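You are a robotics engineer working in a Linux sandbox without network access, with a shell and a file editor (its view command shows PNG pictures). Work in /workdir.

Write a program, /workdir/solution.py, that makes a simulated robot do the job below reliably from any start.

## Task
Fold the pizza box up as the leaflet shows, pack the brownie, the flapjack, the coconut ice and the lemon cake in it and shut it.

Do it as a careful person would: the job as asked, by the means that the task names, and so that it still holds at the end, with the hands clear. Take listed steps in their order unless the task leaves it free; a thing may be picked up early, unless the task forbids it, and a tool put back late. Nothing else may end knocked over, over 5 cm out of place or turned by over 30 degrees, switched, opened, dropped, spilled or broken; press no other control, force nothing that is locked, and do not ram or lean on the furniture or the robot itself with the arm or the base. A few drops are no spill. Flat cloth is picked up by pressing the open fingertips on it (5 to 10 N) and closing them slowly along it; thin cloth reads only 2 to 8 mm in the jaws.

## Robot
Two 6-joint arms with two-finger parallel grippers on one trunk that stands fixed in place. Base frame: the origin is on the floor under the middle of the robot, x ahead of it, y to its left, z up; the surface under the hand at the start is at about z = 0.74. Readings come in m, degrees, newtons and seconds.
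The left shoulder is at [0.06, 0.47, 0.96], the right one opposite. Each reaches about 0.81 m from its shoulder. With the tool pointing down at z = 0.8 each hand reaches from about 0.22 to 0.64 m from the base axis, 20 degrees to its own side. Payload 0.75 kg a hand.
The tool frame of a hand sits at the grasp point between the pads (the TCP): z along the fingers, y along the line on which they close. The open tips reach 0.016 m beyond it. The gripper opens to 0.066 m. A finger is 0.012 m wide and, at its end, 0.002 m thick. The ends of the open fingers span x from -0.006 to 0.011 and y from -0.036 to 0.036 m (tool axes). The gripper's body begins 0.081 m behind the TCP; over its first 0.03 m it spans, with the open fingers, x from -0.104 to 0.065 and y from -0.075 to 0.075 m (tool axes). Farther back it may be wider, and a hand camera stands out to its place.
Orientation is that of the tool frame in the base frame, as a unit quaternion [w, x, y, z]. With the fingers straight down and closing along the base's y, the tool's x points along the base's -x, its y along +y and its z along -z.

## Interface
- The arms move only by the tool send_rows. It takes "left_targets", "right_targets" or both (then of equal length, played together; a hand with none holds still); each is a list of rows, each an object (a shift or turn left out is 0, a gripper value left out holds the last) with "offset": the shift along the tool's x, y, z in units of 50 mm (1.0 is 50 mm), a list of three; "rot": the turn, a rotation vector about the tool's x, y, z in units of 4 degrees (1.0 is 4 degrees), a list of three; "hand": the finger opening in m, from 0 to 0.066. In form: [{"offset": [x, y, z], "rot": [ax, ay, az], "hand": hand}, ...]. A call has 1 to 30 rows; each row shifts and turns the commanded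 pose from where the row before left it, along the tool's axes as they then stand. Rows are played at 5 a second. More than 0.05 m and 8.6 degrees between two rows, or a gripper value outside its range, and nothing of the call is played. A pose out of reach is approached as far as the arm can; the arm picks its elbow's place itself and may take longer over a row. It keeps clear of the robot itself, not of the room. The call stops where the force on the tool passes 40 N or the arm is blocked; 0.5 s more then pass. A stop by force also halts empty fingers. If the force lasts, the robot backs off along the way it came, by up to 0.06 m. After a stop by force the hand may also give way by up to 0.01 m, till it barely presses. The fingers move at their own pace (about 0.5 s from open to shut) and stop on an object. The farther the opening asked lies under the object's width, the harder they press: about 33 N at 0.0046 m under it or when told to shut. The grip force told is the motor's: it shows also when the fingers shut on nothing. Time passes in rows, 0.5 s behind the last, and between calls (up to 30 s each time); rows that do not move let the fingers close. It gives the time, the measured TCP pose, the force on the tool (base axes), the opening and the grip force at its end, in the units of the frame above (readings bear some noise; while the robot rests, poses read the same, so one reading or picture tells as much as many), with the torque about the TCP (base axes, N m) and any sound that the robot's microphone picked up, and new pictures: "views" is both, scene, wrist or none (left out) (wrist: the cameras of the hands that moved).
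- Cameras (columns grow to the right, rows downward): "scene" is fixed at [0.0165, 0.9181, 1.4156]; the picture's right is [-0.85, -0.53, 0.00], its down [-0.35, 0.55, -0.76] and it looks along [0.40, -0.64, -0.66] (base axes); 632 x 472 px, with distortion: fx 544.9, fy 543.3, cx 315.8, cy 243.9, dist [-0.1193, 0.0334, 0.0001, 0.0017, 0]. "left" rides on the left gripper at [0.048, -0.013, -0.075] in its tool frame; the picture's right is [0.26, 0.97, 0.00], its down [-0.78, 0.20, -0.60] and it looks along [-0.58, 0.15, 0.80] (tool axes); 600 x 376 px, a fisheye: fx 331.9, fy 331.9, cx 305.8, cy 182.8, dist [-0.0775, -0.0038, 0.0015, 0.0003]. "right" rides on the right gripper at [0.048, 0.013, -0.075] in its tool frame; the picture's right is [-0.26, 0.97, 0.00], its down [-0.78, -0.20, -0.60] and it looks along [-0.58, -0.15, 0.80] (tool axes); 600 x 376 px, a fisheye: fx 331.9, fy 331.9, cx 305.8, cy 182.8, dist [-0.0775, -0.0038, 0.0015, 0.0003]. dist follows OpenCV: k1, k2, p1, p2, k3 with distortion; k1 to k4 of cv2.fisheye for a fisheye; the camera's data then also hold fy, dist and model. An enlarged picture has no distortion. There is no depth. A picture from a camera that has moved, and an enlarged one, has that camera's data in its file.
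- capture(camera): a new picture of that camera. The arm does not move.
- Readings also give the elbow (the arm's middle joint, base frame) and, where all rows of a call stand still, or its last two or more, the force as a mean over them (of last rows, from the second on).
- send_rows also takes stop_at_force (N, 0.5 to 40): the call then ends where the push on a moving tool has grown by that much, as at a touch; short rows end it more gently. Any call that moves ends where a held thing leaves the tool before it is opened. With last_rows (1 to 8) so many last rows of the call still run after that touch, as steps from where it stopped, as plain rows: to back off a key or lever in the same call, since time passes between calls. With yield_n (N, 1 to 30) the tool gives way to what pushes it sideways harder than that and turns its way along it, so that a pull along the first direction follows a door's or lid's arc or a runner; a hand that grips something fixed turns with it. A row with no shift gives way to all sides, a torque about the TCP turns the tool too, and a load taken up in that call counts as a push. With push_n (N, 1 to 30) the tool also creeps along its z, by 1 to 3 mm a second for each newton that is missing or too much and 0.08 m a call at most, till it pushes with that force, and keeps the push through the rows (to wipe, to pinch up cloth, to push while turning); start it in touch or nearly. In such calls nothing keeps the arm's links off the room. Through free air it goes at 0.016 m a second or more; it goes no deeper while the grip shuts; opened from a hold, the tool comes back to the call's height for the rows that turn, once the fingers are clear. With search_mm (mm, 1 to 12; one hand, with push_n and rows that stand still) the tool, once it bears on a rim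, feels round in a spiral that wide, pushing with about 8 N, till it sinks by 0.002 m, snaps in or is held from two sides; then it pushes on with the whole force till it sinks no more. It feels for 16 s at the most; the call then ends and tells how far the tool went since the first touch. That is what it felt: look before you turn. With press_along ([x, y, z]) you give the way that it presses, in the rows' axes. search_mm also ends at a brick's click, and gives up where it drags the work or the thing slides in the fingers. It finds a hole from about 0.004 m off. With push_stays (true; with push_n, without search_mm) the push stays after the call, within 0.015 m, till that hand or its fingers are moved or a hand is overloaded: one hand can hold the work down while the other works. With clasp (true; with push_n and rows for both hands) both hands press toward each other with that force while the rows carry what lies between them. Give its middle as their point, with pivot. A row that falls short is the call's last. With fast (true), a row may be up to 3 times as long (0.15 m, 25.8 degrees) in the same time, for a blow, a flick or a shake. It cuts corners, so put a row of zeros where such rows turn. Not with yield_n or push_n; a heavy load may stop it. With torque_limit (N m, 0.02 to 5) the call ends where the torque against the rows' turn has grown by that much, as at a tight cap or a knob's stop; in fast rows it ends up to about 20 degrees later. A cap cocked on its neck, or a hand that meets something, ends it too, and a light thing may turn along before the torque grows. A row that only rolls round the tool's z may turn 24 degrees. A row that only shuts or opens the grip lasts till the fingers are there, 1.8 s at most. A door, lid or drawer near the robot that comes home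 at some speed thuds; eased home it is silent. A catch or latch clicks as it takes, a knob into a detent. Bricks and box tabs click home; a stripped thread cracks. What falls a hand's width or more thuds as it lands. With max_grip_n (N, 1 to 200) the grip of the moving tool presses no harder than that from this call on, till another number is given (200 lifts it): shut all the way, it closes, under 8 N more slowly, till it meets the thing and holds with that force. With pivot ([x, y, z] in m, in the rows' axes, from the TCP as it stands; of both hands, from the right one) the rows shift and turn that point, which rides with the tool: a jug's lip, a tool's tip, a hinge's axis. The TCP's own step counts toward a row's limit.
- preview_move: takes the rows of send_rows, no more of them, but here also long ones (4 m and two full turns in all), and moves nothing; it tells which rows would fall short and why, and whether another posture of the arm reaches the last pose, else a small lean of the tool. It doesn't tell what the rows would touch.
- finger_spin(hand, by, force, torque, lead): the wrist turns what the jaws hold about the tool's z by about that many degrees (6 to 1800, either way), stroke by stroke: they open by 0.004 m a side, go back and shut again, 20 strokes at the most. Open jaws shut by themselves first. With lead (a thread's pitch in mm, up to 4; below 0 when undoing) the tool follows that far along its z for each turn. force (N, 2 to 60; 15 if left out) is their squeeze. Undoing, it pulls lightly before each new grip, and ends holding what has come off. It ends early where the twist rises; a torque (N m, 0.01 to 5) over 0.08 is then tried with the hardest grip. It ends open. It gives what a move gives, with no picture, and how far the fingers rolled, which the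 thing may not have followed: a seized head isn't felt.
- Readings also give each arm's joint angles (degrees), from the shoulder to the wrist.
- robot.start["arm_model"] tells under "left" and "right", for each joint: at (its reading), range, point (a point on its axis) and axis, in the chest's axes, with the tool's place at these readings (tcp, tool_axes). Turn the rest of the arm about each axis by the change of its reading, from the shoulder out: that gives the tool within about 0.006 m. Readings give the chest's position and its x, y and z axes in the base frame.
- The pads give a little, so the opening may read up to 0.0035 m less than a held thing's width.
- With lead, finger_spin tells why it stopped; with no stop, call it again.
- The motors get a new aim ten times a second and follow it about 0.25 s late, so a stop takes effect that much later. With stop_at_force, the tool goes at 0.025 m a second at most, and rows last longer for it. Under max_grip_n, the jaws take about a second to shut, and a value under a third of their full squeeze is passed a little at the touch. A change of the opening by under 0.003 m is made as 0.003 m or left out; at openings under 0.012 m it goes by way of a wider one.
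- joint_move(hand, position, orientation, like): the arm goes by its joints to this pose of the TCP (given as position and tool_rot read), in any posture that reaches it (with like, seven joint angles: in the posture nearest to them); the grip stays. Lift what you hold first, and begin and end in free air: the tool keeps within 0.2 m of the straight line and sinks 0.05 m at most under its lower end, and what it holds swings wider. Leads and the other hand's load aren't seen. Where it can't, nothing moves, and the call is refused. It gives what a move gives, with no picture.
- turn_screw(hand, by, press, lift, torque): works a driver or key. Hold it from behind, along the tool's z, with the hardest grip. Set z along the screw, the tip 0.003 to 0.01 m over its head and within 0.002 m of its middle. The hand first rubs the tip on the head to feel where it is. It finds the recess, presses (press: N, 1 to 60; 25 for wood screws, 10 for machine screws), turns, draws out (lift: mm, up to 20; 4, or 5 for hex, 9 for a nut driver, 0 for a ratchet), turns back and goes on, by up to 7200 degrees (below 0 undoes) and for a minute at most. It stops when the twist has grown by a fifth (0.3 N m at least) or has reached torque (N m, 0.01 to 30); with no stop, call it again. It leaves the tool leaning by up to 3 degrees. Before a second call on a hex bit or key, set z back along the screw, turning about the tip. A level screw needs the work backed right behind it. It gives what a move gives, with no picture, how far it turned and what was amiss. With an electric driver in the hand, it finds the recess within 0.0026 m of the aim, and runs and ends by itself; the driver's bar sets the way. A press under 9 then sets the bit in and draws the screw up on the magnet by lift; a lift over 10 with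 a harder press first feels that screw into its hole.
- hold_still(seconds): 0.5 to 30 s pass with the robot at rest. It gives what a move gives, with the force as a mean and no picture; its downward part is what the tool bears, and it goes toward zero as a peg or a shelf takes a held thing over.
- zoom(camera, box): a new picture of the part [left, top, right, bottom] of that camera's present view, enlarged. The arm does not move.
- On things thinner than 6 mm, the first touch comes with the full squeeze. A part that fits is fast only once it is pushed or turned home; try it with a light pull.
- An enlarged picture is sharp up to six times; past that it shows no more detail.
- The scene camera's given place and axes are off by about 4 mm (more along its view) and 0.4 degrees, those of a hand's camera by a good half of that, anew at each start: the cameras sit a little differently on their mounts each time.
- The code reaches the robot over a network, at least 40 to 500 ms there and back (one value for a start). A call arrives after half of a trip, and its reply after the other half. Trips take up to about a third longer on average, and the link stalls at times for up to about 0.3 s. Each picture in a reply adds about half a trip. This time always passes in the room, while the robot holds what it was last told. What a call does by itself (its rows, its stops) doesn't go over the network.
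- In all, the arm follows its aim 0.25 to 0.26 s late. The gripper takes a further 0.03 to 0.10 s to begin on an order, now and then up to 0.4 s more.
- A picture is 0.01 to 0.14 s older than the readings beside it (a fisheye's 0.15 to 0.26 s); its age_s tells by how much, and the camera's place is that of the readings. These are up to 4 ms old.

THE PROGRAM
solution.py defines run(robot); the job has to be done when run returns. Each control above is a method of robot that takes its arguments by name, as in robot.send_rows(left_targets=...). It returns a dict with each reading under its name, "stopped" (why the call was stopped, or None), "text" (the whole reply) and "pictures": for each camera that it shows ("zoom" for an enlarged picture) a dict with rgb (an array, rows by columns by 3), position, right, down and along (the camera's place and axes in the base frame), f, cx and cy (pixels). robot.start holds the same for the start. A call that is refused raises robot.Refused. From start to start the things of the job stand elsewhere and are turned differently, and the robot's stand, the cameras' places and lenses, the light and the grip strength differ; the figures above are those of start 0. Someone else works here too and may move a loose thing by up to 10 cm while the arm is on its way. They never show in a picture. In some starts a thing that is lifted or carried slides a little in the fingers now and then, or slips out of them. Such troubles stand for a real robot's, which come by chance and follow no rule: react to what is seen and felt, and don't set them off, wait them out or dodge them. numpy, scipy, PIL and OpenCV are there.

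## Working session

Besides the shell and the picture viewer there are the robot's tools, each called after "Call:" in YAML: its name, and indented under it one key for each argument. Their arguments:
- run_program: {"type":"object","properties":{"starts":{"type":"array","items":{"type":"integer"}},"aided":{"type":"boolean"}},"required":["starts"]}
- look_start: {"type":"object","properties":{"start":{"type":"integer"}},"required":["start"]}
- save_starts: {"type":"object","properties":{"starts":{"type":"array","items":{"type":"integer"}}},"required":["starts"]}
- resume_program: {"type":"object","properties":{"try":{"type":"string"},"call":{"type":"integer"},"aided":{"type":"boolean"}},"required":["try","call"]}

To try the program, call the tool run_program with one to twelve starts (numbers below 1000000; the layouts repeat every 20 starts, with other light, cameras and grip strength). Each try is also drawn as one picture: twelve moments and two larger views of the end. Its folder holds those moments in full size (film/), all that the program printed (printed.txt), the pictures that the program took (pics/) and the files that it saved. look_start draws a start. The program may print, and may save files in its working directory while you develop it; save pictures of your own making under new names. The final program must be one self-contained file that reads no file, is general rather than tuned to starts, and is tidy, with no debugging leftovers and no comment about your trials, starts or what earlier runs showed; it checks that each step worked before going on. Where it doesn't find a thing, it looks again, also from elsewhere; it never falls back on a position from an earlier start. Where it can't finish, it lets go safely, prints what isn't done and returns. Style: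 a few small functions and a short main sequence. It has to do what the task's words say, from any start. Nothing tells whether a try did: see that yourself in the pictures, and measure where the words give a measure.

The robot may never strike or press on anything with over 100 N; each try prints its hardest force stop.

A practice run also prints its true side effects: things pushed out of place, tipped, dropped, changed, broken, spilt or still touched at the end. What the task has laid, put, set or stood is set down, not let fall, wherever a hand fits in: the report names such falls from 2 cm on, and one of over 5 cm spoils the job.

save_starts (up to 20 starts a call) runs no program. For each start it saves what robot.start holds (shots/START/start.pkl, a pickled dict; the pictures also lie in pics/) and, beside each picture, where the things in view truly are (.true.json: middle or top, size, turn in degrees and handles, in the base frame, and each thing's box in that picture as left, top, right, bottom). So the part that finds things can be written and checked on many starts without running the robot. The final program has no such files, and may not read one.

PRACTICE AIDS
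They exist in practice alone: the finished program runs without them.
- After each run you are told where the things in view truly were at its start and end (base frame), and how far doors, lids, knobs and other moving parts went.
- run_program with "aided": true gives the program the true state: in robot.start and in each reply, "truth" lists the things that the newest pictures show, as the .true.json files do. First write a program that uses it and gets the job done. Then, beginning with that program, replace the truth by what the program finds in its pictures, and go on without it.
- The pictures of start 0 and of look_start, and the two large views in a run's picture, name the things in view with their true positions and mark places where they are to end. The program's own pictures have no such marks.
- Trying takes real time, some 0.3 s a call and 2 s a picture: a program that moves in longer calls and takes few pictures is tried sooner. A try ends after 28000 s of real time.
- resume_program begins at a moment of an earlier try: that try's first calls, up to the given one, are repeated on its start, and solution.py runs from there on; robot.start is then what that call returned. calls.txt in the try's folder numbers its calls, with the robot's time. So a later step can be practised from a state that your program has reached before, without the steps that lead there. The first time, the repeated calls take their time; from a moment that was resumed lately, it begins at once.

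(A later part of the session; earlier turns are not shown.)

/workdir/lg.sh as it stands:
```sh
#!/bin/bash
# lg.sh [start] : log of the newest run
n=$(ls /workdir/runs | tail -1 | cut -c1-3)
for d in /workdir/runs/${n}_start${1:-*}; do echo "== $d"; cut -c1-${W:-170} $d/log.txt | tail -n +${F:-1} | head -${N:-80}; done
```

Call:
run_program:
  starts: [18,38,13,5,0,4]
  aided: true

```text
start 18: the program crashed; ended at 114 s after 83 calls; force stops 0; side effects: none; picture: runs/016_start18/film.png
truly, at the start (base frame, m): pizza box middle [0.392, 0.191, 0.741], turned 3.0 degrees; brownie middle [0.499, -0.299, 0.759], turned -117.0 degrees; pizza box inside top [0.392, 0.192, 0.743], turned 3.0 degrees; flapjack middle [0.537, -0.222, 0.759], turned -115.0 degrees; coconut ice middle [0.409, -0.255, 0.759], turned -113.0 degrees; lemon cake middle [0.448, -0.178, 0.759], turned -116.0 degrees; pizza box left front ear middle [0.285, 0.068, 0.741], turned to -0.0 degrees (shut 90.0, open 0.0); square cake slab middle [0.473, -0.238, 0.744], turned -116.0 degrees; pizza box front wall middle [0.397, 0.074, 0.741], turned to -0.0 degrees (shut 90.0, open 0.0); pizza box wall top middle [0.398, 0.045, 0.741], turned to -0.0 degrees (shut 90.0, open 0.0); pizza box left side middle [0.28, 0.186, 0.741], turned to 0.0 degrees (shut 90.0, open 0.0); pizza box inner wall middle [0.399, 0.016, 0.741], turned to 0.0 degrees (shut 90.0, open 0.0); pizza box right front ear middle [0.509, 0.078, 0.741], turned to -0.0 degrees (shut 90.0, open 0.0); pizza box left back ear middle [0.275, 0.302, 0.741], turned to 0.0 degrees (shut 90.0, open 0.0); pizza box right side middle [0.504, 0.196, 0.741], turned to 0.0 degrees (shut 90.0, open 0.0); pizza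 box back wall middle [0.386, 0.308, 0.741], turned to -0.0 degrees (shut 90.0, open 0.0)
truly, at the end (base frame, m): pizza box middle [0.391, 0.191, 0.742], turned 3.0 degrees; brownie middle [0.499, -0.299, 0.759], turned -117.0 degrees; pizza box inside top [0.391, 0.193, 0.743], turned 3.0 degrees; lemon cake middle [0.448, -0.178, 0.759], turned -116.0 degrees; pizza box right lid wing middle [0.482, 0.428, 0.742], turned to 0.1 degrees (shut 90.0, open 0.0); pizza box right back ear middle [0.497, 0.313, 0.742], turned to 0.0 degrees (shut 90.0, open 0.0); pizza box lid middle [0.38, 0.42, 0.741], turned to 0.0 degrees (shut 90.0, open 0.0); pizza box back wall middle [0.386, 0.308, 0.742], turned to -0.0 degrees (shut 90.0, open 0.0); pizza box lid flap middle [0.375, 0.527, 0.742], turned to 0.1 degrees (shut 90.0, open 0.0); pizza box right side middle [0.503, 0.196, 0.742], turned to 0.0 degrees (shut 90.0, open 0.0); pizza box left lid wing middle [0.278, 0.419, 0.742], turned to 0.0 degrees (shut 90.0, open 0.0); pizza box left back ear middle [0.274, 0.302, 0.742], turned to 0.0 degrees (shut 90.0, open 0.0); square cake slab middle [0.473, -0.238, 0.744], turned -116.0 degrees; pizza box right front ear middle [0.509, 0.079, 0.742], turned to 0.0 degrees (shut 90.0, open 0.0); leaflet middle [0.797, 0.167, 0.873], turned -94.0 degrees; pizza box left side middle [0.279, 0.186, 0.742], turned to 0.0 degrees (shut 90.0, open 0.0)
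truly, parts that move: pizza box left front ear turns from 90 (shut) to 0 (open) degrees: -0 at the start, -0 to -0 on the way, 0 at the end; pizza box front wall turns from 90 (shut) to 0 (open) degrees: -0 at the start, -0 to -0 on the way, 0 at the end; pizza box wall top turns from 90 (shut) to 0 (open) degrees: -0 at the start, -0 to -0 on the way, -0 at the end; pizza box left side turns from 90 (shut) to 0 (open) degrees: 0 at the start, 0 to 0 on the way, 0 at the end; pizza box inner wall turns from 90 (shut) to 0 (open) degrees: 0 at the start, 0 to 0 on the way, -0 at the end; pizza box right front ear turns from 90 (shut) to 0 (open) degrees: -0 at the start, -0 to -0 on the way, 0 at the end; pizza box left back ear turns from 90 (shut) to 0 (open) degrees: 0 at the start, 0 to 0 on the way, 0 at the end; pizza box right side turns from 90 (shut) to 0 (open) degrees: 0 at the start, 0 to 0 on the way, 0 at the end
Traceback (most recent call last):
  File "solution.py", line 512, in run
    R = tool(*att); h.travel(box.at(u, v, 12), R, 0); h.settle(); h.go(box.at(u, v, 1.5)); h.go(box.at(u, v, 1.5), press=12)
                                                      ~~~~~~~~^^
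  File "solution.py", line 196, in settle
    self.go(*self.goal())
    ~~~~~~~^^^^^^^^^^^^^^
  File "solution.py", line 171, in go
    return self.send(self.line(p, R, opening, press, step), **options)
           ~~~~~~~~~^^^^^^^^^^^^^^^^^^^^^^^^^^^^^^^^^^^^^^^^^^^^^^^^^^
  File "solution.py", line 478, in send
    ok = _send(self, rows, **o); trace(self); return ok
  File "solution.py", line 164, in send
    self.read(self.robot.send_rows(**{self.name + '_targets': rows[i:i + 30]}, **options))
              ~~~~~~~~~~~~~~~~~~~~^^^^^^^^^^^^^^^^^^^^^^^^^^^^^^^^^^^^^^^^^^^^^^^^^^^^^^^
Refused: row 1 steps farther than a row can; nothing moved

start 38: the program crashed; ended at 133 s after 98 calls; force stops 0; side effects: pz box inner is still touched; picture: runs/016_start38/film.png
truly, at the start (base frame, m): pizza box middle [0.392, 0.191, 0.741], turned 3.0 degrees; brownie middle [0.499, -0.299, 0.759], turned -117.0 degrees; pizza box inside top [0.392, 0.192, 0.743], turned 3.0 degrees; flapjack middle [0.537, -0.222, 0.759], turned -115.0 degrees; coconut ice middle [0.409, -0.255, 0.759], turned -113.0 degrees; lemon cake middle [0.448, -0.178, 0.759], turned -116.0 degrees; pizza box front wall middle [0.397, 0.074, 0.741], turned to -0.0 degrees (shut 90.0, open 0.0); pizza box left front ear middle [0.285, 0.068, 0.741], turned to -0.0 degrees (shut 90.0, open 0.0); pizza box wall top middle [0.398, 0.045, 0.741], turned to -0.0 degrees (shut 90.0, open 0.0); pizza box inner wall middle [0.399, 0.016, 0.741], turned to 0.0 degrees (shut 90.0, open 0.0); pizza box left side middle [0.28, 0.186, 0.741], turned to 0.0 degrees (shut 90.0, open 0.0); pizza box right front ear middle [0.509, 0.078, 0.741], turned to -0.0 degrees (shut 90.0, open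 0.0); pizza box right side middle [0.504, 0.196, 0.741], turned to 0.0 degrees (shut 90.0, open 0.0); pizza box back wall middle [0.386, 0.308, 0.741], turned to -0.0 degrees (shut 90.0, open 0.0); pizza box left back ear middle [0.275, 0.302, 0.741], turned to 0.0 degrees (shut 90.0, open 0.0); square cake slab middle [0.473, -0.238, 0.744], turned -116.0 degrees
truly, at the end (base frame, m): pizza box middle [0.393, 0.19, 0.741], turned 2.0 degrees; brownie middle [0.499, -0.299, 0.759], turned -117.0 degrees; pizza box inside top [0.393, 0.192, 0.743], turned 2.0 degrees; flapjack middle [0.537, -0.222, 0.759], turned -115.0 degrees; coconut ice middle [0.409, -0.255, 0.759], turned -113.0 degrees; lemon cake middle [0.448, -0.178, 0.759], turned -116.0 degrees; pizza box inner wall middle [0.401, 0.016, 0.741], turned to 0.0 degrees (shut 90.0, open 0.0); pizza box wall top middle [0.399, 0.044, 0.741], turned to -0.0 degrees (shut 90.0, open 0.0); pizza box front wall middle [0.398, 0.073, 0.741], turned to -0.0 degrees (shut 90.0, open 0.0); pizza box left front ear middle [0.286, 0.068, 0.742], turned to 0.0 degrees (shut 90.0, open 0.0); pizza box right front ear middle [0.51, 0.078, 0.742], turned to 0.0 degrees (shut 90.0, open 0.0); pizza box left lid wing middle [0.282, 0.419, 0.742], turned to 0.0 degrees (shut 90.0, open 0.0); pizza box left side middle [0.281, 0.186, 0.742], turned to 0.0 degrees (shut 90.0, open 0.0); pizza box right side middle [0.506, 0.195, 0.742], turned to 0.0 degrees (shut 90.0, open 0.0); pizza box left back ear middle [0.277, 0.302, 0.742], turned to 0.0 degrees (shut 90.0, open 0.0); pizza box lid middle [0.384, 0.419, 0.741], turned to -0.0 degrees (shut 90.0, open 0.0)
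truly, parts that move: pizza box front wall turns from 90 (shut) to 0 (open) degrees: -0 at the start, -0 to -0 on the way, -0 at the end; pizza box left front ear turns from 90 (shut) to 0 (open) degrees: -0 at the start, -0 to -0 on the way, 0 at the end; pizza box wall top turns from 90 (shut) to 0 (open) degrees: -0 at the start, -0 to -0 on the way, -0 at the end; pizza box inner wall turns from 90 (shut) to 0 (open) degrees: 0 at the start, 0 to 0 on the way, 0 at the end; pizza box left side turns from 90 (shut) to 0 (open) degrees: 0 at the start, 0 to 0 on the way, 0 at the end; pizza box right front ear turns from 90 (shut) to 0 (open) degrees: -0 at the start, -0 to -0 on the way, 0 at the end; pizza box right side turns from 90 (shut) to 0 (open) degrees: 0 at the start, 0 to 0 on the way, 0 at the end; pizza box back wall turns from 90 (shut) to 0 (open) degrees: -0 at the start, -0 to 0.1 on the way, 0.1 at the end
Traceback (most recent call last):
  File "solution.py", line 513, in run
    log('touch', h.pose()[0][2].round(1), h.force); h.go(box.at(u, v, 5))
                                                    ~~~~^^^^^^^^^^^^^^^^^
  File "solution.py", line 171, in go
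    return self.send(self.line(p, R, opening, press, step), **options)
           ~~~~~~~~~^^^^^^^^^^^^^^^^^^^^^^^^^^^^^^^^^^^^^^^^^^^^^^^^^^
  File "solution.py", line 478, in send
    ok = _send(self, rows, **o); trace(self); return ok
  File "solution.py", line 164, in send
    self.read(self.robot.send_rows(**{self.name + '_targets': rows[i:i + 30]}, **options))
              ~~~~~~~~~~~~~~~~~~~~^^^^^^^^^^^^^^^^^^^^^^^^^^^^^^^^^^^^^^^^^^^^^^^^^^^^^^^
Refused: row 1 steps farther than a row can; nothing moved

start 13: the program ran to its end; ended at 171 s after 96 calls; force stops 0; side effects: none; picture: runs/016_start13/film.png
truly, at the start (base frame, m): pizza box middle [0.369, 0.204, 0.741], turned -5.0 degrees; brownie middle [0.419, -0.168, 0.759], turned -9.0 degrees; pizza box inside top [0.369, 0.206, 0.743], turned -5.0 degrees; flapjack middle [0.334, -0.155, 0.759], turned -8.0 degrees; coconut ice middle [0.403, -0.267, 0.759], turned -6.0 degrees; lemon cake middle [0.318, -0.253, 0.759], turned -9.0 degrees; square cake slab middle [0.369, -0.211, 0.744], turned -9.0 degrees; pizza box front wall middle [0.359, 0.087, 0.741], turned to -0.0 degrees (shut 90.0, open 0.0); pizza box left side middle [0.257, 0.214, 0.741], turned to 0.0 degrees (shut 90.0, open 0.0); pizza box left front ear middle [0.247, 0.097, 0.741], turned to -0.0 degrees (shut 90.0, open 0.0); pizza box wall top middle [0.357, 0.058, 0.741], turned to -0.0 degrees (shut 90.0, open 0.0); pizza box inner wall middle [0.354, 0.03, 0.741], turned to 0.0 degrees (shut 90.0, open 0.0); pizza box right side middle [0.481, 0.194, 0.741], turned to 0.0 degrees (shut 90.0, open 0.0); pizza box right front ear middle [0.471, 0.077, 0.741], turned to -0.0 degrees (shut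 90.0, open 0.0); pizza box back wall middle [0.379, 0.321, 0.741], turned to -0.0 degrees (shut 90.0, open 0.0); pizza box left back ear middle [0.268, 0.33, 0.741], turned to 0.0 degrees (shut 90.0, open 0.0)
truly, at the end (base frame, m): pizza box middle [0.37, 0.207, 0.742], turned -5.0 degrees; pizza box inside top [0.371, 0.209, 0.743], turned -5.0 degrees; flapjack middle [0.334, -0.155, 0.759], turned -8.0 degrees; coconut ice middle [0.403, -0.267, 0.759], turned -6.0 degrees; lemon cake middle [0.318, -0.253, 0.759], turned -9.0 degrees; pizza box inner wall middle [0.356, 0.033, 0.741], turned to 0.0 degrees (shut 90.0, open 0.0); pizza box wall top middle [0.358, 0.061, 0.742], turned to -0.0 degrees (shut 90.0, open 0.0); pizza box front wall middle [0.361, 0.09, 0.742], turned to 0.0 degrees (shut 90.0, open 0.0); pizza box left front ear middle [0.249, 0.099, 0.742], turned to 0.0 degrees (shut 90.0, open 0.0); pizza box right front ear middle [0.472, 0.081, 0.742], turned to 0.0 degrees (shut 90.0, open 0.0); pizza box left side middle [0.259, 0.217, 0.742], turned to 0.0 degrees (shut 90.0, open 0.0); pizza box left lid wing middle [0.288, 0.448, 0.742], turned to 0.1 degrees (shut 90.0, open 0.0); pizza box right side middle [0.482, 0.198, 0.742], turned to 0.0 degrees (shut 90.0, open 0.0); pizza box left back ear middle [0.269, 0.333, 0.742], turned to 0.0 degrees (shut 90.0, open 0.0); square cake slab middle [0.369, -0.211, 0.744], turned -9.0 degrees; pizza box lid middle [0.39, 0.436, 0.741], turned to 0.0 degrees (shut 90.0, open 0.0)
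truly, parts that move: pizza box front wall turns from 90 (shut) to 0 (open) degrees: -0 at the start, -0 to -0 on the way, 0 at the end; pizza box left side turns from 90 (shut) to 0 (open) degrees: 0 at the start, 0 to 0 on the way, 0 at the end; pizza box left front ear turns from 90 (shut) to 0 (open) degrees: -0 at the start, -0 to -0 on the way, 0 at the end; pizza box wall top turns from 90 (shut) to 0 (open) degrees: -0 at the start, -0 to -0 on the way, -0 at the end; pizza box inner wall turns from 90 (shut) to 0 (open) degrees: 0 at the start, 0 to 0 on the way, 0 at the end; pizza box right side turns from 90 (shut) to 0 (open) degrees: 0 at the start, 0 to 0 on the way, 0 at the end; pizza box right front ear turns from 90 (shut) to 0 (open) degrees: -0 at the start, -0 to -0 on the way, 0 at the end; pizza box back wall turns from 90 (shut) to 0 (open) degrees: -0 at the start, -0 to 0.1 on the way, 0 at the end

start 5: the program crashed; ended at 137 s after 98 calls; force stops 0; side effects: pz box inner is still touched; picture: runs/016_start5/film.png
truly, at the start (base frame, m): pizza box middle [0.361, 0.29, 0.741], turned -7.0 degrees; brownie middle [0.432, -0.156, 0.759], turned -169.0 degrees; pizza box inside top [0.362, 0.291, 0.743], turned -7.0 degrees; flapjack middle [0.516, -0.14, 0.759], turned -168.0 degrees; coconut ice middle [0.412, -0.058, 0.759], turned -165.0 degrees; lemon cake middle [0.497, -0.041, 0.759], turned -169.0 degrees; pizza box wall top middle [0.344, 0.145, 0.741], turned to -0.0 degrees (shut 90.0, open 0.0); pizza box front wall middle [0.348, 0.173, 0.741], turned to -0.0 degrees (shut 90.0, open 0.0); pizza box inner wall middle [0.341, 0.116, 0.741], turned to 0.0 degrees (shut 90.0, open 0.0);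 square cake slab middle [0.464, -0.099, 0.744], turned -169.0 degrees; pizza box left front ear middle [0.236, 0.186, 0.741], turned to -0.0 degrees (shut 90.0, open 0.0); pizza box right front ear middle [0.459, 0.16, 0.741], turned to -0.0 degrees (shut 90.0, open 0.0); pizza box left side middle [0.25, 0.303, 0.741], turned to 0.0 degrees (shut 90.0, open 0.0); pizza box right side middle [0.473, 0.276, 0.741], turned to 0.0 degrees (shut 90.0, open 0.0); pizza box back wall middle [0.375, 0.406, 0.741], turned to -0.0 degrees (shut 90.0, open 0.0); pizza box left back ear middle [0.264, 0.419, 0.741], turned to 0.0 degrees (shut 90.0, open 0.0)
truly, at the end (base frame, m): pizza box middle [0.363, 0.293, 0.742], turned -7.0 degrees; brownie middle [0.432, -0.156, 0.759], turned -169.0 degrees; pizza box inside top [0.363, 0.294, 0.743], turned -7.0 degrees; flapjack middle [0.516, -0.14, 0.759], turned -168.0 degrees; coconut ice middle [0.412, -0.058, 0.759], turned -165.0 degrees; lemon cake middle [0.497, -0.041, 0.759], turned -169.0 degrees; pizza box inner wall middle [0.343, 0.119, 0.741], turned to 0.0 degrees (shut 90.0, open 0.0); pizza box wall top middle [0.346, 0.147, 0.741], turned to -0.0 degrees (shut 90.0, open 0.0); pizza box front wall middle [0.35, 0.176, 0.741], turned to -0.0 degrees (shut 90.0, open 0.0); pizza box left front ear middle [0.238, 0.189, 0.742], turned to 0.0 degrees (shut 90.0, open 0.0); pizza box right front ear middle [0.461, 0.163, 0.742], turned to 0.0 degrees (shut 90.0, open 0.0); pizza box left back ear middle [0.266, 0.422, 0.742], turned to 0.0 degrees (shut 90.0, open 0.0); pizza box left side middle [0.252, 0.306, 0.742], turned to 0.1 degrees (shut 90.0, open 0.0); pizza box right side middle [0.475, 0.279, 0.742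], turned to 0.0 degrees (shut 90.0, open 0.0); square cake slab middle [0.464, -0.099, 0.744], turned -169.0 degrees; pizza box back wall middle [0.377, 0.409, 0.742], turned to -0.0 degrees (shut 90.0, open 0.0)
truly, parts that move: pizza box wall top turns from 90 (shut) to 0 (open) degrees: -0 at the start, -0 to -0 on the way, -0 at the end; pizza box front wall turns from 90 (shut) to 0 (open) degrees: -0 at the start, -0 to -0 on the way, -0 at the end; pizza box inner wall turns from 90 (shut) to 0 (open) degrees: 0 at the start, 0 to 0 on the way, 0 at the end; pizza box left front ear turns from 90 (shut) to 0 (open) degrees: -0 at the start, -0 to -0 on the way, 0 at the end; pizza box right front ear turns from 90 (shut) to 0 (open) degrees: -0 at the start, -0 to -0 on the way, 0 at the end; pizza box left side turns from 90 (shut) to 0 (open) degrees: 0 at the start, 0 to 0.1 on the way, 0.1 at the end; pizza box right side turns from 90 (shut) to 0 (open) degrees: 0 at the start, 0 to 0 on the way, 0 at the end; pizza box back wall turns from 90 (shut) to 0 (open) degrees: -0 at the start, -0 to -0 on the way, -0 at the end
Traceback (most recent call last):
  File "solution.py", line 513, in run
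    log('touch', h.pose()[0][2].round(1), h.force); h.go(box.at(u, v, 5))
                                                    ~~~~^^^^^^^^^^^^^^^^^
  File "solution.py", line 171, in go
    return self.send(self.line(p, R, opening, press, step), **options)
           ~~~~~~~~~^^^^^^^^^^^^^^^^^^^^^^^^^^^^^^^^^^^^^^^^^^^^^^^^^^
  File "solution.py", line 478, in send
    ok = _send(self, rows, **o); trace(self); return ok
  File "solution.py", line 164, in send
    self.read(self.robot.send_rows(**{self.name + '_targets': rows[i:i + 30]}, **options))
              ~~~~~~~~~~~~~~~~~~~~^^^^^^^^^^^^^^^^^^^^^^^^^^^^^^^^^^^^^^^^^^^^^^^^^^^^^^^
Refused: row 1 steps farther than a row can; nothing moved

start 0: the program ran to its end; ended at 107 s after 72 calls; force stops 0; side effects: none; picture: runs/016_start0/film.png
truly, at the start (base frame, m): pizza box middle [0.404, 0.283, 0.741], turned -12.0 degrees; brownie middle [0.478, -0.174, 0.759], turned -91.0 degrees; pizza box inside top [0.404, 0.285, 0.743], turned -12.0 degrees; flapjack middle [0.479, -0.088, 0.759], turned -89.0 degrees; coconut ice middle [0.378, -0.174, 0.759], turned -87.0 degrees; lemon cake middle [0.379, -0.088, 0.759], turned -90.0 degrees; square cake slab middle [0.428, -0.131, 0.744], turned -90.0 degrees; pizza box inner wall middle [0.368, 0.112, 0.741], turned to 0.0 degrees (shut 90.0, open 0.0); pizza box front wall middle [0.38, 0.168, 0.741], turned to -0.0 degrees (shut 90.0, open 0.0); pizza box wall top middle [0.374, 0.14, 0.741], turned to -0.0 degrees (shut 90.0, open 0.0); pizza box left front ear middle [0.27, 0.191, 0.741], turned to -0.0 degrees (shut 90.0, open 0.0); pizza box left side middle [0.294, 0.306, 0.741], turned to 0.0 degrees (shut 90.0, open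 0.0); pizza box right front ear middle [0.49, 0.146, 0.741], turned to -0.0 degrees (shut 90.0, open 0.0); pizza box right side middle [0.514, 0.261, 0.741], turned to 0.0 degrees (shut 90.0, open 0.0); pizza box back wall middle [0.428, 0.398, 0.741], turned to -0.0 degrees (shut 90.0, open 0.0); pizza box left back ear middle [0.318, 0.42, 0.741], turned to 0.0 degrees (shut 90.0, open 0.0)
truly, at the end (base frame, m): pizza box middle [0.404, 0.283, 0.742], turned -12.0 degrees; brownie middle [0.478, -0.174, 0.759], turned -91.0 degrees; pizza box inside top [0.405, 0.285, 0.743], turned -12.0 degrees; flapjack middle [0.479, -0.088, 0.759], turned -89.0 degrees; coconut ice middle [0.378, -0.174, 0.759], turned -87.0 degrees; lemon cake middle [0.379, -0.088, 0.759], turned -90.0 degrees; pizza box right lid wing middle [0.551, 0.49, 0.742], turned to 0.1 degrees (shut 90.0, open 0.0); pizza box lid middle [0.451, 0.508, 0.741], turned to 0.0 degrees (shut 90.0, open 0.0); pizza box lid flap middle [0.473, 0.613, 0.742], turned to 0.1 degrees (shut 90.0, open 0.0); pizza box back wall middle [0.428, 0.398, 0.742], turned to -0.0 degrees (shut 90.0, open 0.0); pizza box right back ear middle [0.538, 0.375, 0.742], turned to 0.0 degrees (shut 90.0, open 0.0); pizza box left lid wing middle [0.352, 0.532, 0.742], turned to 0.1 degrees (shut 90.0, open 0.0); pizza box left back ear middle [0.318, 0.42, 0.742], turned to 0.0 degrees (shut 90.0, open 0.0); leaflet middle [0.69, 0.308, 0.873], turned -90.0 degrees; pizza box right side middle [0.514, 0.261, 0.742], turned to 0.0 degrees (shut 90.0, open 0.0); pizza box left side middle [0.294, 0.306, 0.742], turned to 0.0 degrees (shut 90.0, open 0.0)
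truly, parts that move: pizza box inner wall turns from 90 (shut) to 0 (open) degrees: 0 at the start, 0 to 0 on the way, -0 at the end; pizza box front wall turns from 90 (shut) to 0 (open) degrees: -0 at the start, -0 to -0 on the way, 0 at the end; pizza box wall top turns from 90 (shut) to 0 (open) degrees: -0 at the start, -0 to -0 on the way, -0 at the end; pizza box left front ear turns from 90 (shut) to 0 (open) degrees: -0 at the start, -0 to -0 on the way, 0 at the end; pizza box left side turns from 90 (shut) to 0 (open) degrees: 0 at the start, 0 to 0 on the way, 0 at the end; pizza box right front ear turns from 90 (shut) to 0 (open) degrees: -0 at the start, -0 to -0 on the way, 0 at the end; pizza box right side turns from 90 (shut) to 0 (open) degrees: 0 at the start, 0 to 0 on the way, 0 at the end; pizza box back wall turns from 90 (shut) to 0 (open) degrees: -0 at the start, -0.1 to -0 on the way, -0 at the end

start 4: the program ran to its end; ended at 132 s after 81 calls; force stops 0; side effects: none; picture: runs/016_start4/film.png
truly, at the start (base frame, m): pizza box middle [0.412, 0.158, 0.741], turned -8.0 degrees; brownie middle [0.534, -0.253, 0.759], turned -173.0 degrees; pizza box inside top [0.412, 0.159, 0.743], turned -8.0 degrees; flapjack middle [0.619, -0.243, 0.759], turned -172.0 degrees; coconut ice middle [0.522, -0.154, 0.759], turned -170.0 degrees; lemon cake middle [0.607, -0.143, 0.759], turned -173.0 degrees; pizza box left front ear middle [0.284, 0.057, 0.741], turned to -0.0 degrees (shut 90.0, open 0.0); pizza box front wall middle [0.395, 0.041, 0.741], turned to -0.0 degrees (shut 90.0, open 0.0); pizza box wall top middle [0.391, 0.013, 0.741], turned to -0.0 degrees (shut 90.0, open 0.0); pizza box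 inner wall middle [0.387, -0.015, 0.741], turned to 0.0 degrees (shut 90.0, open 0.0); pizza box left side middle [0.301, 0.174, 0.741], turned to 0.0 degrees (shut 90.0, open 0.0); square cake slab middle [0.57, -0.198, 0.744], turned -173.0 degrees; pizza box right front ear middle [0.506, 0.025, 0.741], turned to -0.0 degrees (shut 90.0, open 0.0); pizza box right side middle [0.523, 0.141, 0.741], turned to 0.0 degrees (shut 90.0, open 0.0); pizza box left back ear middle [0.318, 0.289, 0.741], turned to 0.0 degrees (shut 90.0, open 0.0); pizza box back wall middle [0.429, 0.274, 0.741], turned to -0.0 degrees (shut 90.0, open 0.0)
truly, at the end (base frame, m): pizza box middle [0.413, 0.157, 0.742], turned -8.0 degrees; brownie middle [0.534, -0.253, 0.759], turned -173.0 degrees; pizza box inside top [0.413, 0.159, 0.743], turned -8.0 degrees; flapjack middle [0.619, -0.243, 0.759], turned -172.0 degrees; coconut ice middle [0.522, -0.154, 0.759], turned -170.0 degrees; lemon cake middle [0.607, -0.143, 0.759], turned -173.0 degrees; pizza box right side middle [0.524, 0.141, 0.742], turned to 0.0 degrees (shut 90.0, open 0.0); pizza box front wall middle [0.396, 0.041, 0.741], turned to 0.0 degrees (shut 90.0, open 0.0); pizza box back wall middle [0.43, 0.273, 0.742], turned to -0.0 degrees (shut 90.0, open 0.0); pizza box left side middle [0.302, 0.173, 0.742], turned to 0.0 degrees (shut 90.0, open 0.0); pizza box wall top middle [0.392, 0.012, 0.742], turned to -0.0 degrees (shut 90.0, open 0.0); pizza box right front ear middle [0.507, 0.025, 0.742], turned to 0.0 degrees (shut 90.0, open 0.0); pizza box right back ear middle [0.541, 0.256, 0.742], turned to 0.0 degrees (shut 90.0, open 0.0); pizza box left front ear middle [0.285, 0.057, 0.742], turned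 to 0.0 degrees (shut 90.0, open 0.0); pizza box left back ear middle [0.319, 0.289, 0.742], turned to 0.0 degrees (shut 90.0, open 0.0); pizza box inner wall middle [0.388, -0.016, 0.742], turned to -0.0 degrees (shut 90.0, open 0.0)
truly, parts that move: pizza box left front ear turns from 90 (shut) to 0 (open) degrees: -0 at the start, -0 to -0 on the way, 0 at the end; pizza box front wall turns from 90 (shut) to 0 (open) degrees: -0 at the start, -0 to -0 on the way, 0 at the end; pizza box wall top turns from 90 (shut) to 0 (open) degrees: -0 at the start, -0 to -0 on the way, -0 at the end; pizza box inner wall turns from 90 (shut) to 0 (open) degrees: 0 at the start, 0 to 0 on the way, -0 at the end; pizza box left side turns from 90 (shut) to 0 (open) degrees: 0 at the start, 0 to 0 on the way, 0 at the end; pizza box right front ear turns from 90 (shut) to 0 (open) degrees: -0 at the start, -0 to -0 on the way, 0 at the end; pizza box right side turns from 90 (shut) to 0 (open) degrees: 0 at the start, 0 to 0 on the way, 0 at the end; pizza box left back ear turns from 90 (shut) to 0 (open) degrees: 0 at the start, 0 to 0 on the way, 0 at the end
```

```bash
cd /workdir; for d in runs/016*; do echo $d; grep -E "^\[|CAL|box|touch|reach|stop|short|clear" $d/log.txt | cut -c1-260; done; N=70 ./lg.sh 18
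```

```text
runs/016_start0
[np.int64(223), np.int64(271), np.int64(245), np.int64(124), np.int64(149), np.int64(153), np.int64(163), np.int64(134), np.int64(157), np.int64(271), np.int64(233), np.int64(214), np.int64(105), np.int64(257), np.int64(98)] [1.2 0.7 1.2 1.1 1.7 0.4 1.4 1.6 1.
CAL [[0.3537, 0.2234, 1.0577], [405.5, 284.4, -11.5], [-0.07, 0.02, -0.31, -0.67, 0.66, 1.86], [0.47, 0.25, -1.45, 0.0, -0.11, -0.03], [-0.2, 0.04, -0.28, 1.48, -1.2, -0.16], [0.53, 0.23, -0.07, -0.3, -0.09, -0.0]]
box [405.5 284.4 -11.5] [404. 283. -12.]
touch 3.9 [-0.8  1.  18.8]
touch 3.8 [-5.4  0.1 21.6]
the left arm cannot reach far enough
runs/016_start13
[np.int64(212), np.int64(163), np.int64(181), np.int64(82), np.int64(113), np.int64(108), np.int64(143), np.int64(125), np.int64(100), np.int64(252), np.int64(235), np.int64(170), np.int64(109), np.int64(178), np.int64(155)] [2.5 2.1 1.9 1.1 1.4 1.  2.7 1.6 2.
CAL [[0.3232, 0.1445, 1.0188], [364.1, 206.8, -4.2], [-0.71, 0.38, -0.66, 0.26, 3.54, -2.59], [-1.31, -1.53, 2.55, -0.05, -0.04, 0.05], [2.25, 0.61, -1.09, -3.22, -0.89, 6.27], [0.54, 1.54, -1.51, -0.41, -0.0, 0.04]]
box [364.1 206.8  -4.2] [369. 204.  -5.]
touch 3.0 [-1.   2.2 19.7]
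touch 2.9 [-5.2  1.7 22.8]
touch 3.8 [ 5.1 -1.5 12.7]
touch 2.8 [ 1.6 -5.9 17.3]
touch 4.8 [ 1.8  3.6 15.3]
runs/016_start18
[np.int64(221), np.int64(129), np.int64(132), np.int64(33), np.int64(119), np.int64(137), np.int64(113), np.int64(107), np.int64(109), np.int64(245), np.int64(116), np.int64(156), np.int64(73), np.int64(115), np.int64(116)] [2.3 1.6 2.8 1.8 1.3 2.  2.8 2.2 0.8
CAL [[0.2821, 0.0636, 1.0442], [393.3, 191.8, 2.5], [0.91, 0.27, -0.37, -2.7, -0.08, -0.32], [4.97, 2.1, -0.04, -0.24, -0.14, -0.03], [0.65, 0.85, -0.99, -1.52, -0.12, -2.21], [0.74, -1.04, 0.15, -0.11, -0.27, -0.01]]
box [393.3 191.8   2.5] [392. 191.   3.]
touch 3.5 [-2.4  2.6 17.7]
touch 2.7 [-2.5  0.8 15.6]
touch 3.2 [ 4.1 -1.  10.3]
l112 @393,192,110 e59,215,-3 F-2,-0,0 g0.0/20  left hand out of reach, approached as far as the arm can: row 1 (row 1: the arm can't take that pose from this posture; short by 0.006 m and 1.0 degrees)
runs/016_start38
[np.int64(215), np.int64(132), np.int64(96), np.int64(14), np.int64(117), np.int64(120), np.int64(153), np.int64(105), np.int64(108), np.int64(232), np.int64(137), np.int64(154), np.int64(57), np.int64(110), np.int64(114)] [2.5 2.  1.8 2.2 2.8 0.6 2.3 1.9 0.5 
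CAL [[0.3413, 0.0891, 0.9661], [390.6, 192.0, 2.6], [1.04, -0.11, 0.12, -2.69, -0.17, -0.47], [-0.17, -0.3, 3.95, -0.23, -0.2, 0.01], [0.88, 0.28, -0.47, -1.59, -0.12, -1.76], [2.57, -0.58, -1.53, -0.18, -0.14, -0.01]]
box [390.6 192.    2.6] [392. 191.   3.]
touch 4.5 [-2.   1.8 19.4]
touch 3.5 [-1.7  0.6 16.4]
touch 4.2 [ 4.  -1.5 16.2]
touch 5.0 [ 0.9 -5.5 20. ]
touch 5.2 [ 1.4  4.5 13.2]
runs/016_start4
[np.int64(236), np.int64(268), np.int64(238), np.int64(119), np.int64(167), np.int64(192), np.int64(173), np.int64(146), np.int64(159), np.int64(269), np.int64(239), np.int64(221), np.int64(105), np.int64(258), np.int64(125)] [1.4 0.9 2.7 0.8 2.  0.5 1.4 2.7 1
CAL [[0.3434, 0.0804, 1.0101], [420.3, 152.3, -9.5], [2.53, 0.35, -0.53, -4.68, -3.2, 1.27], [-1.24, -0.15, 3.78, 0.12, 0.14, -0.01], [-1.14, 1.42, -1.44, -0.03, 2.38, -1.43], [-1.32, 1.32, -1.0, -0.23, -0.22, -0.04]]
box [420.3 152.3  -9.5] [412. 158.  -8.]
touch 4.3 [-5.8  5.4 21.1]
touch 3.3 [-0.8  1.7 16.1]
touch 3.4 [ 3.8 -0.7 14.7]
the left arm cannot reach far enough
runs/016_start5
[np.int64(182), np.int64(112), np.int64(70), np.int64(17), np.int64(104), np.int64(101), np.int64(132), np.int64(105), np.int64(106), np.int64(255), np.int64(234), np.int64(176), np.int64(98), np.int64(209), np.int64(97)] [2.2 1.3 0.7 1.  0.7 2.  3.3 2.  1.2 0
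CAL [[0.3153, 0.1611, 1.027], [367.6, 285.5, -7.3], [-0.28, -0.53, 0.43, 2.45, -2.69, -4.34], [-1.04, -0.32, -1.44, -0.16, -0.19, 0.05], [-1.25, -0.42, 0.56, 2.26, -0.1, -0.87], [-0.38, 0.89, -0.13, 0.01, -0.28, -0.02]]
box [367.6 285.5  -7.3] [361. 290.  -7.]
touch 4.7 [ 0.   1.2 16.1]
touch 4.8 [-3.4 -0.7 17. ]
touch 6.1 [ 5.  -0.1 17.7]
touch 5.1 [ 2.4 -5.6 20.1]
touch 5.5 [ 1.3  4.3 16.5]
== /workdir/runs/016_start18
r1 @270,-400,266 e1,-0,0 F2,1,0 g66.1/0 [392,191,3] 
r3 @270,-400,200 e-1,-1,-1 F1,-0,1 g66.1/0 
l4 @270,240,260 e0,-1,1 F2,-3,1 g66.1/0 
l8 @290,290,170 e-1,0,0 F0,-2,1 g66.1/0 
l13 @340,417,130 e-2,-3,-3 F-0,1,2 g66.1/0 
l16 @380,518,150 e-3,-4,-7 F-2,-1,0 g66.1/0 
l20 @300,298,120 e-1,1,-1 F-3,1,0 g66.1/0 
l24 @400,298,120 e-2,0,0 F3,-1,-1 g66.1/0 
l30 @330,198,130 e-4,-1,-1 F-2,2,0 g66.1/0 
l34 @330,238,130 e-1,-0,0 F0,1,-1 g66.1/0 
l37 @330,399,140 e-3,-4,0 F2,0,0 g66.1/0 
l42 @300,456,140 e-1,-2,-1 F2,0,-0 g66.1/0 
l45 @270,400,200 e-3,-1,-0 F-1,0,-2 g66.1/0 
r48 @300,-53,200 e1,-1,-4 F-1,-3,0 g66.1/0 
r51 @340,-69,130 e1,-3,-3 F-2,-3,-1 g66.1/0 
r56 @300,22,130 e1,-3,-9 F2,3,-0 g66.1/0 
r60 @330,42,130 e1,-3,-8 F2,3,-1 g66.1/0 
r70 @380,-27,150 e2,-2,-6 F-2,-4,0 g66.1/0 
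r75 @260,-28,140 e2,-1,-4 F-3,-4,1 g66.1/0 
r79 @270,-400,200 e1,1,-0 F2,2,-0 g66.1/0 
[np.int64(221), np.int64(129), np.int64(132), np.int64(33), np.int64(119), np.int64(137), np.int64(113), np.int64(107), np.int64(109), np.int64(245), np.int64(116), np.in
CAL [[0.2821, 0.0636, 1.0442], [393.3, 191.8, 2.5], [0.91, 0.27, -0.37, -2.7, -0.08, -0.32], [4.97, 2.1, -0.04, -0.24, -0.14, -0.03], [0.65, 0.85, -0.99, -1.52, -0.12, -2
box [393.3 191.8   2.5] [392. 191.   3.]
l82 @393,192,110 e-4,-1,-1 F-2,3,0 g0.0/20 
l84 @393,192,12 e-3,-2,1 F1,-0,2 g0.0/20 
l85 @393,192,12 e-3,0,-2 F-1,1,0 g0.0/20 
l85 @393,192,12 e-3,1,-2 F-1,1,0 g0.0/20 
l86 @393,192,12 e-1,0,-3 F-0,-0,-0 g0.0/20 
l87 @393,192,2 e-1,-0,2 F-3,2,5 g0.0/20 
l88 @393,192,2 e-0,-0,2 F-2,3,18 g0.0/20 
touch 3.5 [-2.4  2.6 17.7]
l88 @393,192,5 e1,-2,0 F-0,-1,-2 g0.0/21 
l90 @393,192,110 e3,-1,1 F-1,1,-2 g0.0/20 
l92 @383,432,110 e-2,-4,-1 F3,-2,-1 g0.0/20 
l94 @383,432,12 e-5,-5,-2 F1,-0,0 g0.0/20 
l94 @383,432,12 e-7,-2,-4 F-3,1,-0 g0.0/20 
l95 @383,432,12 e-4,-1,-3 F-1,1,1 g0.0/20 
l96 @383,432,12 e-2,-0,-3 F-2,-0,-1 g0.0/20 
l97 @383,432,2 e0,-0,1 F-2,0,2 g0.0/20 
l98 @383,432,1 e1,-0,1 F-2,1,16 g0.0/21 
touch 2.7 [-2.5  0.8 15.6]
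l98 @383,432,5 e6,-1,3 F-0,-1,-2 g0.0/20 
l100 @383,432,110 e6,3,3 F-1,-1,-2 g0.0/21 
l103 @443,434,110 e-1,-4,-2 F2,0,-1 g0.0/21 
l104 @443,434,12 e-2,-6,-4 F-2,-0,2 g0.0/20 
l105 @443,434,12 e-2,-5,-4 F-1,-0,0 g0.0/21 
l106 @443,434,12 e-2,-1,-4 F-0,0,-2 g0.0/20 
l107 @443,434,12 e1,0,-2 F0,0,-1 g0.0/20 
l108 @443,434,1 e1,-0,4 F-1,-0,2 g0.0/20 
l108 @443,434,2 e-1,0,2 F4,-1,10 g0.0/21 [391,191,3] 
touch 3.2 [ 4.1 -1.  10.3]
l109 @443,434,5 e2,0,4 F-1,-1,-2 g0.0/21 
l111 @443,434,110 e-1,-1,4 F-1,-1,-1 g0.0/20 
l112 @393,192,110 e59,215,-3 F-2,-0,0 g0.0/20  left hand out of reach, approached as far as the arm can: row 1 (row 1: the arm can't take that pose from this posture; sho
l114 @393,192,12 e154,213,75 F-2,-0,0 g0.0/21 
```

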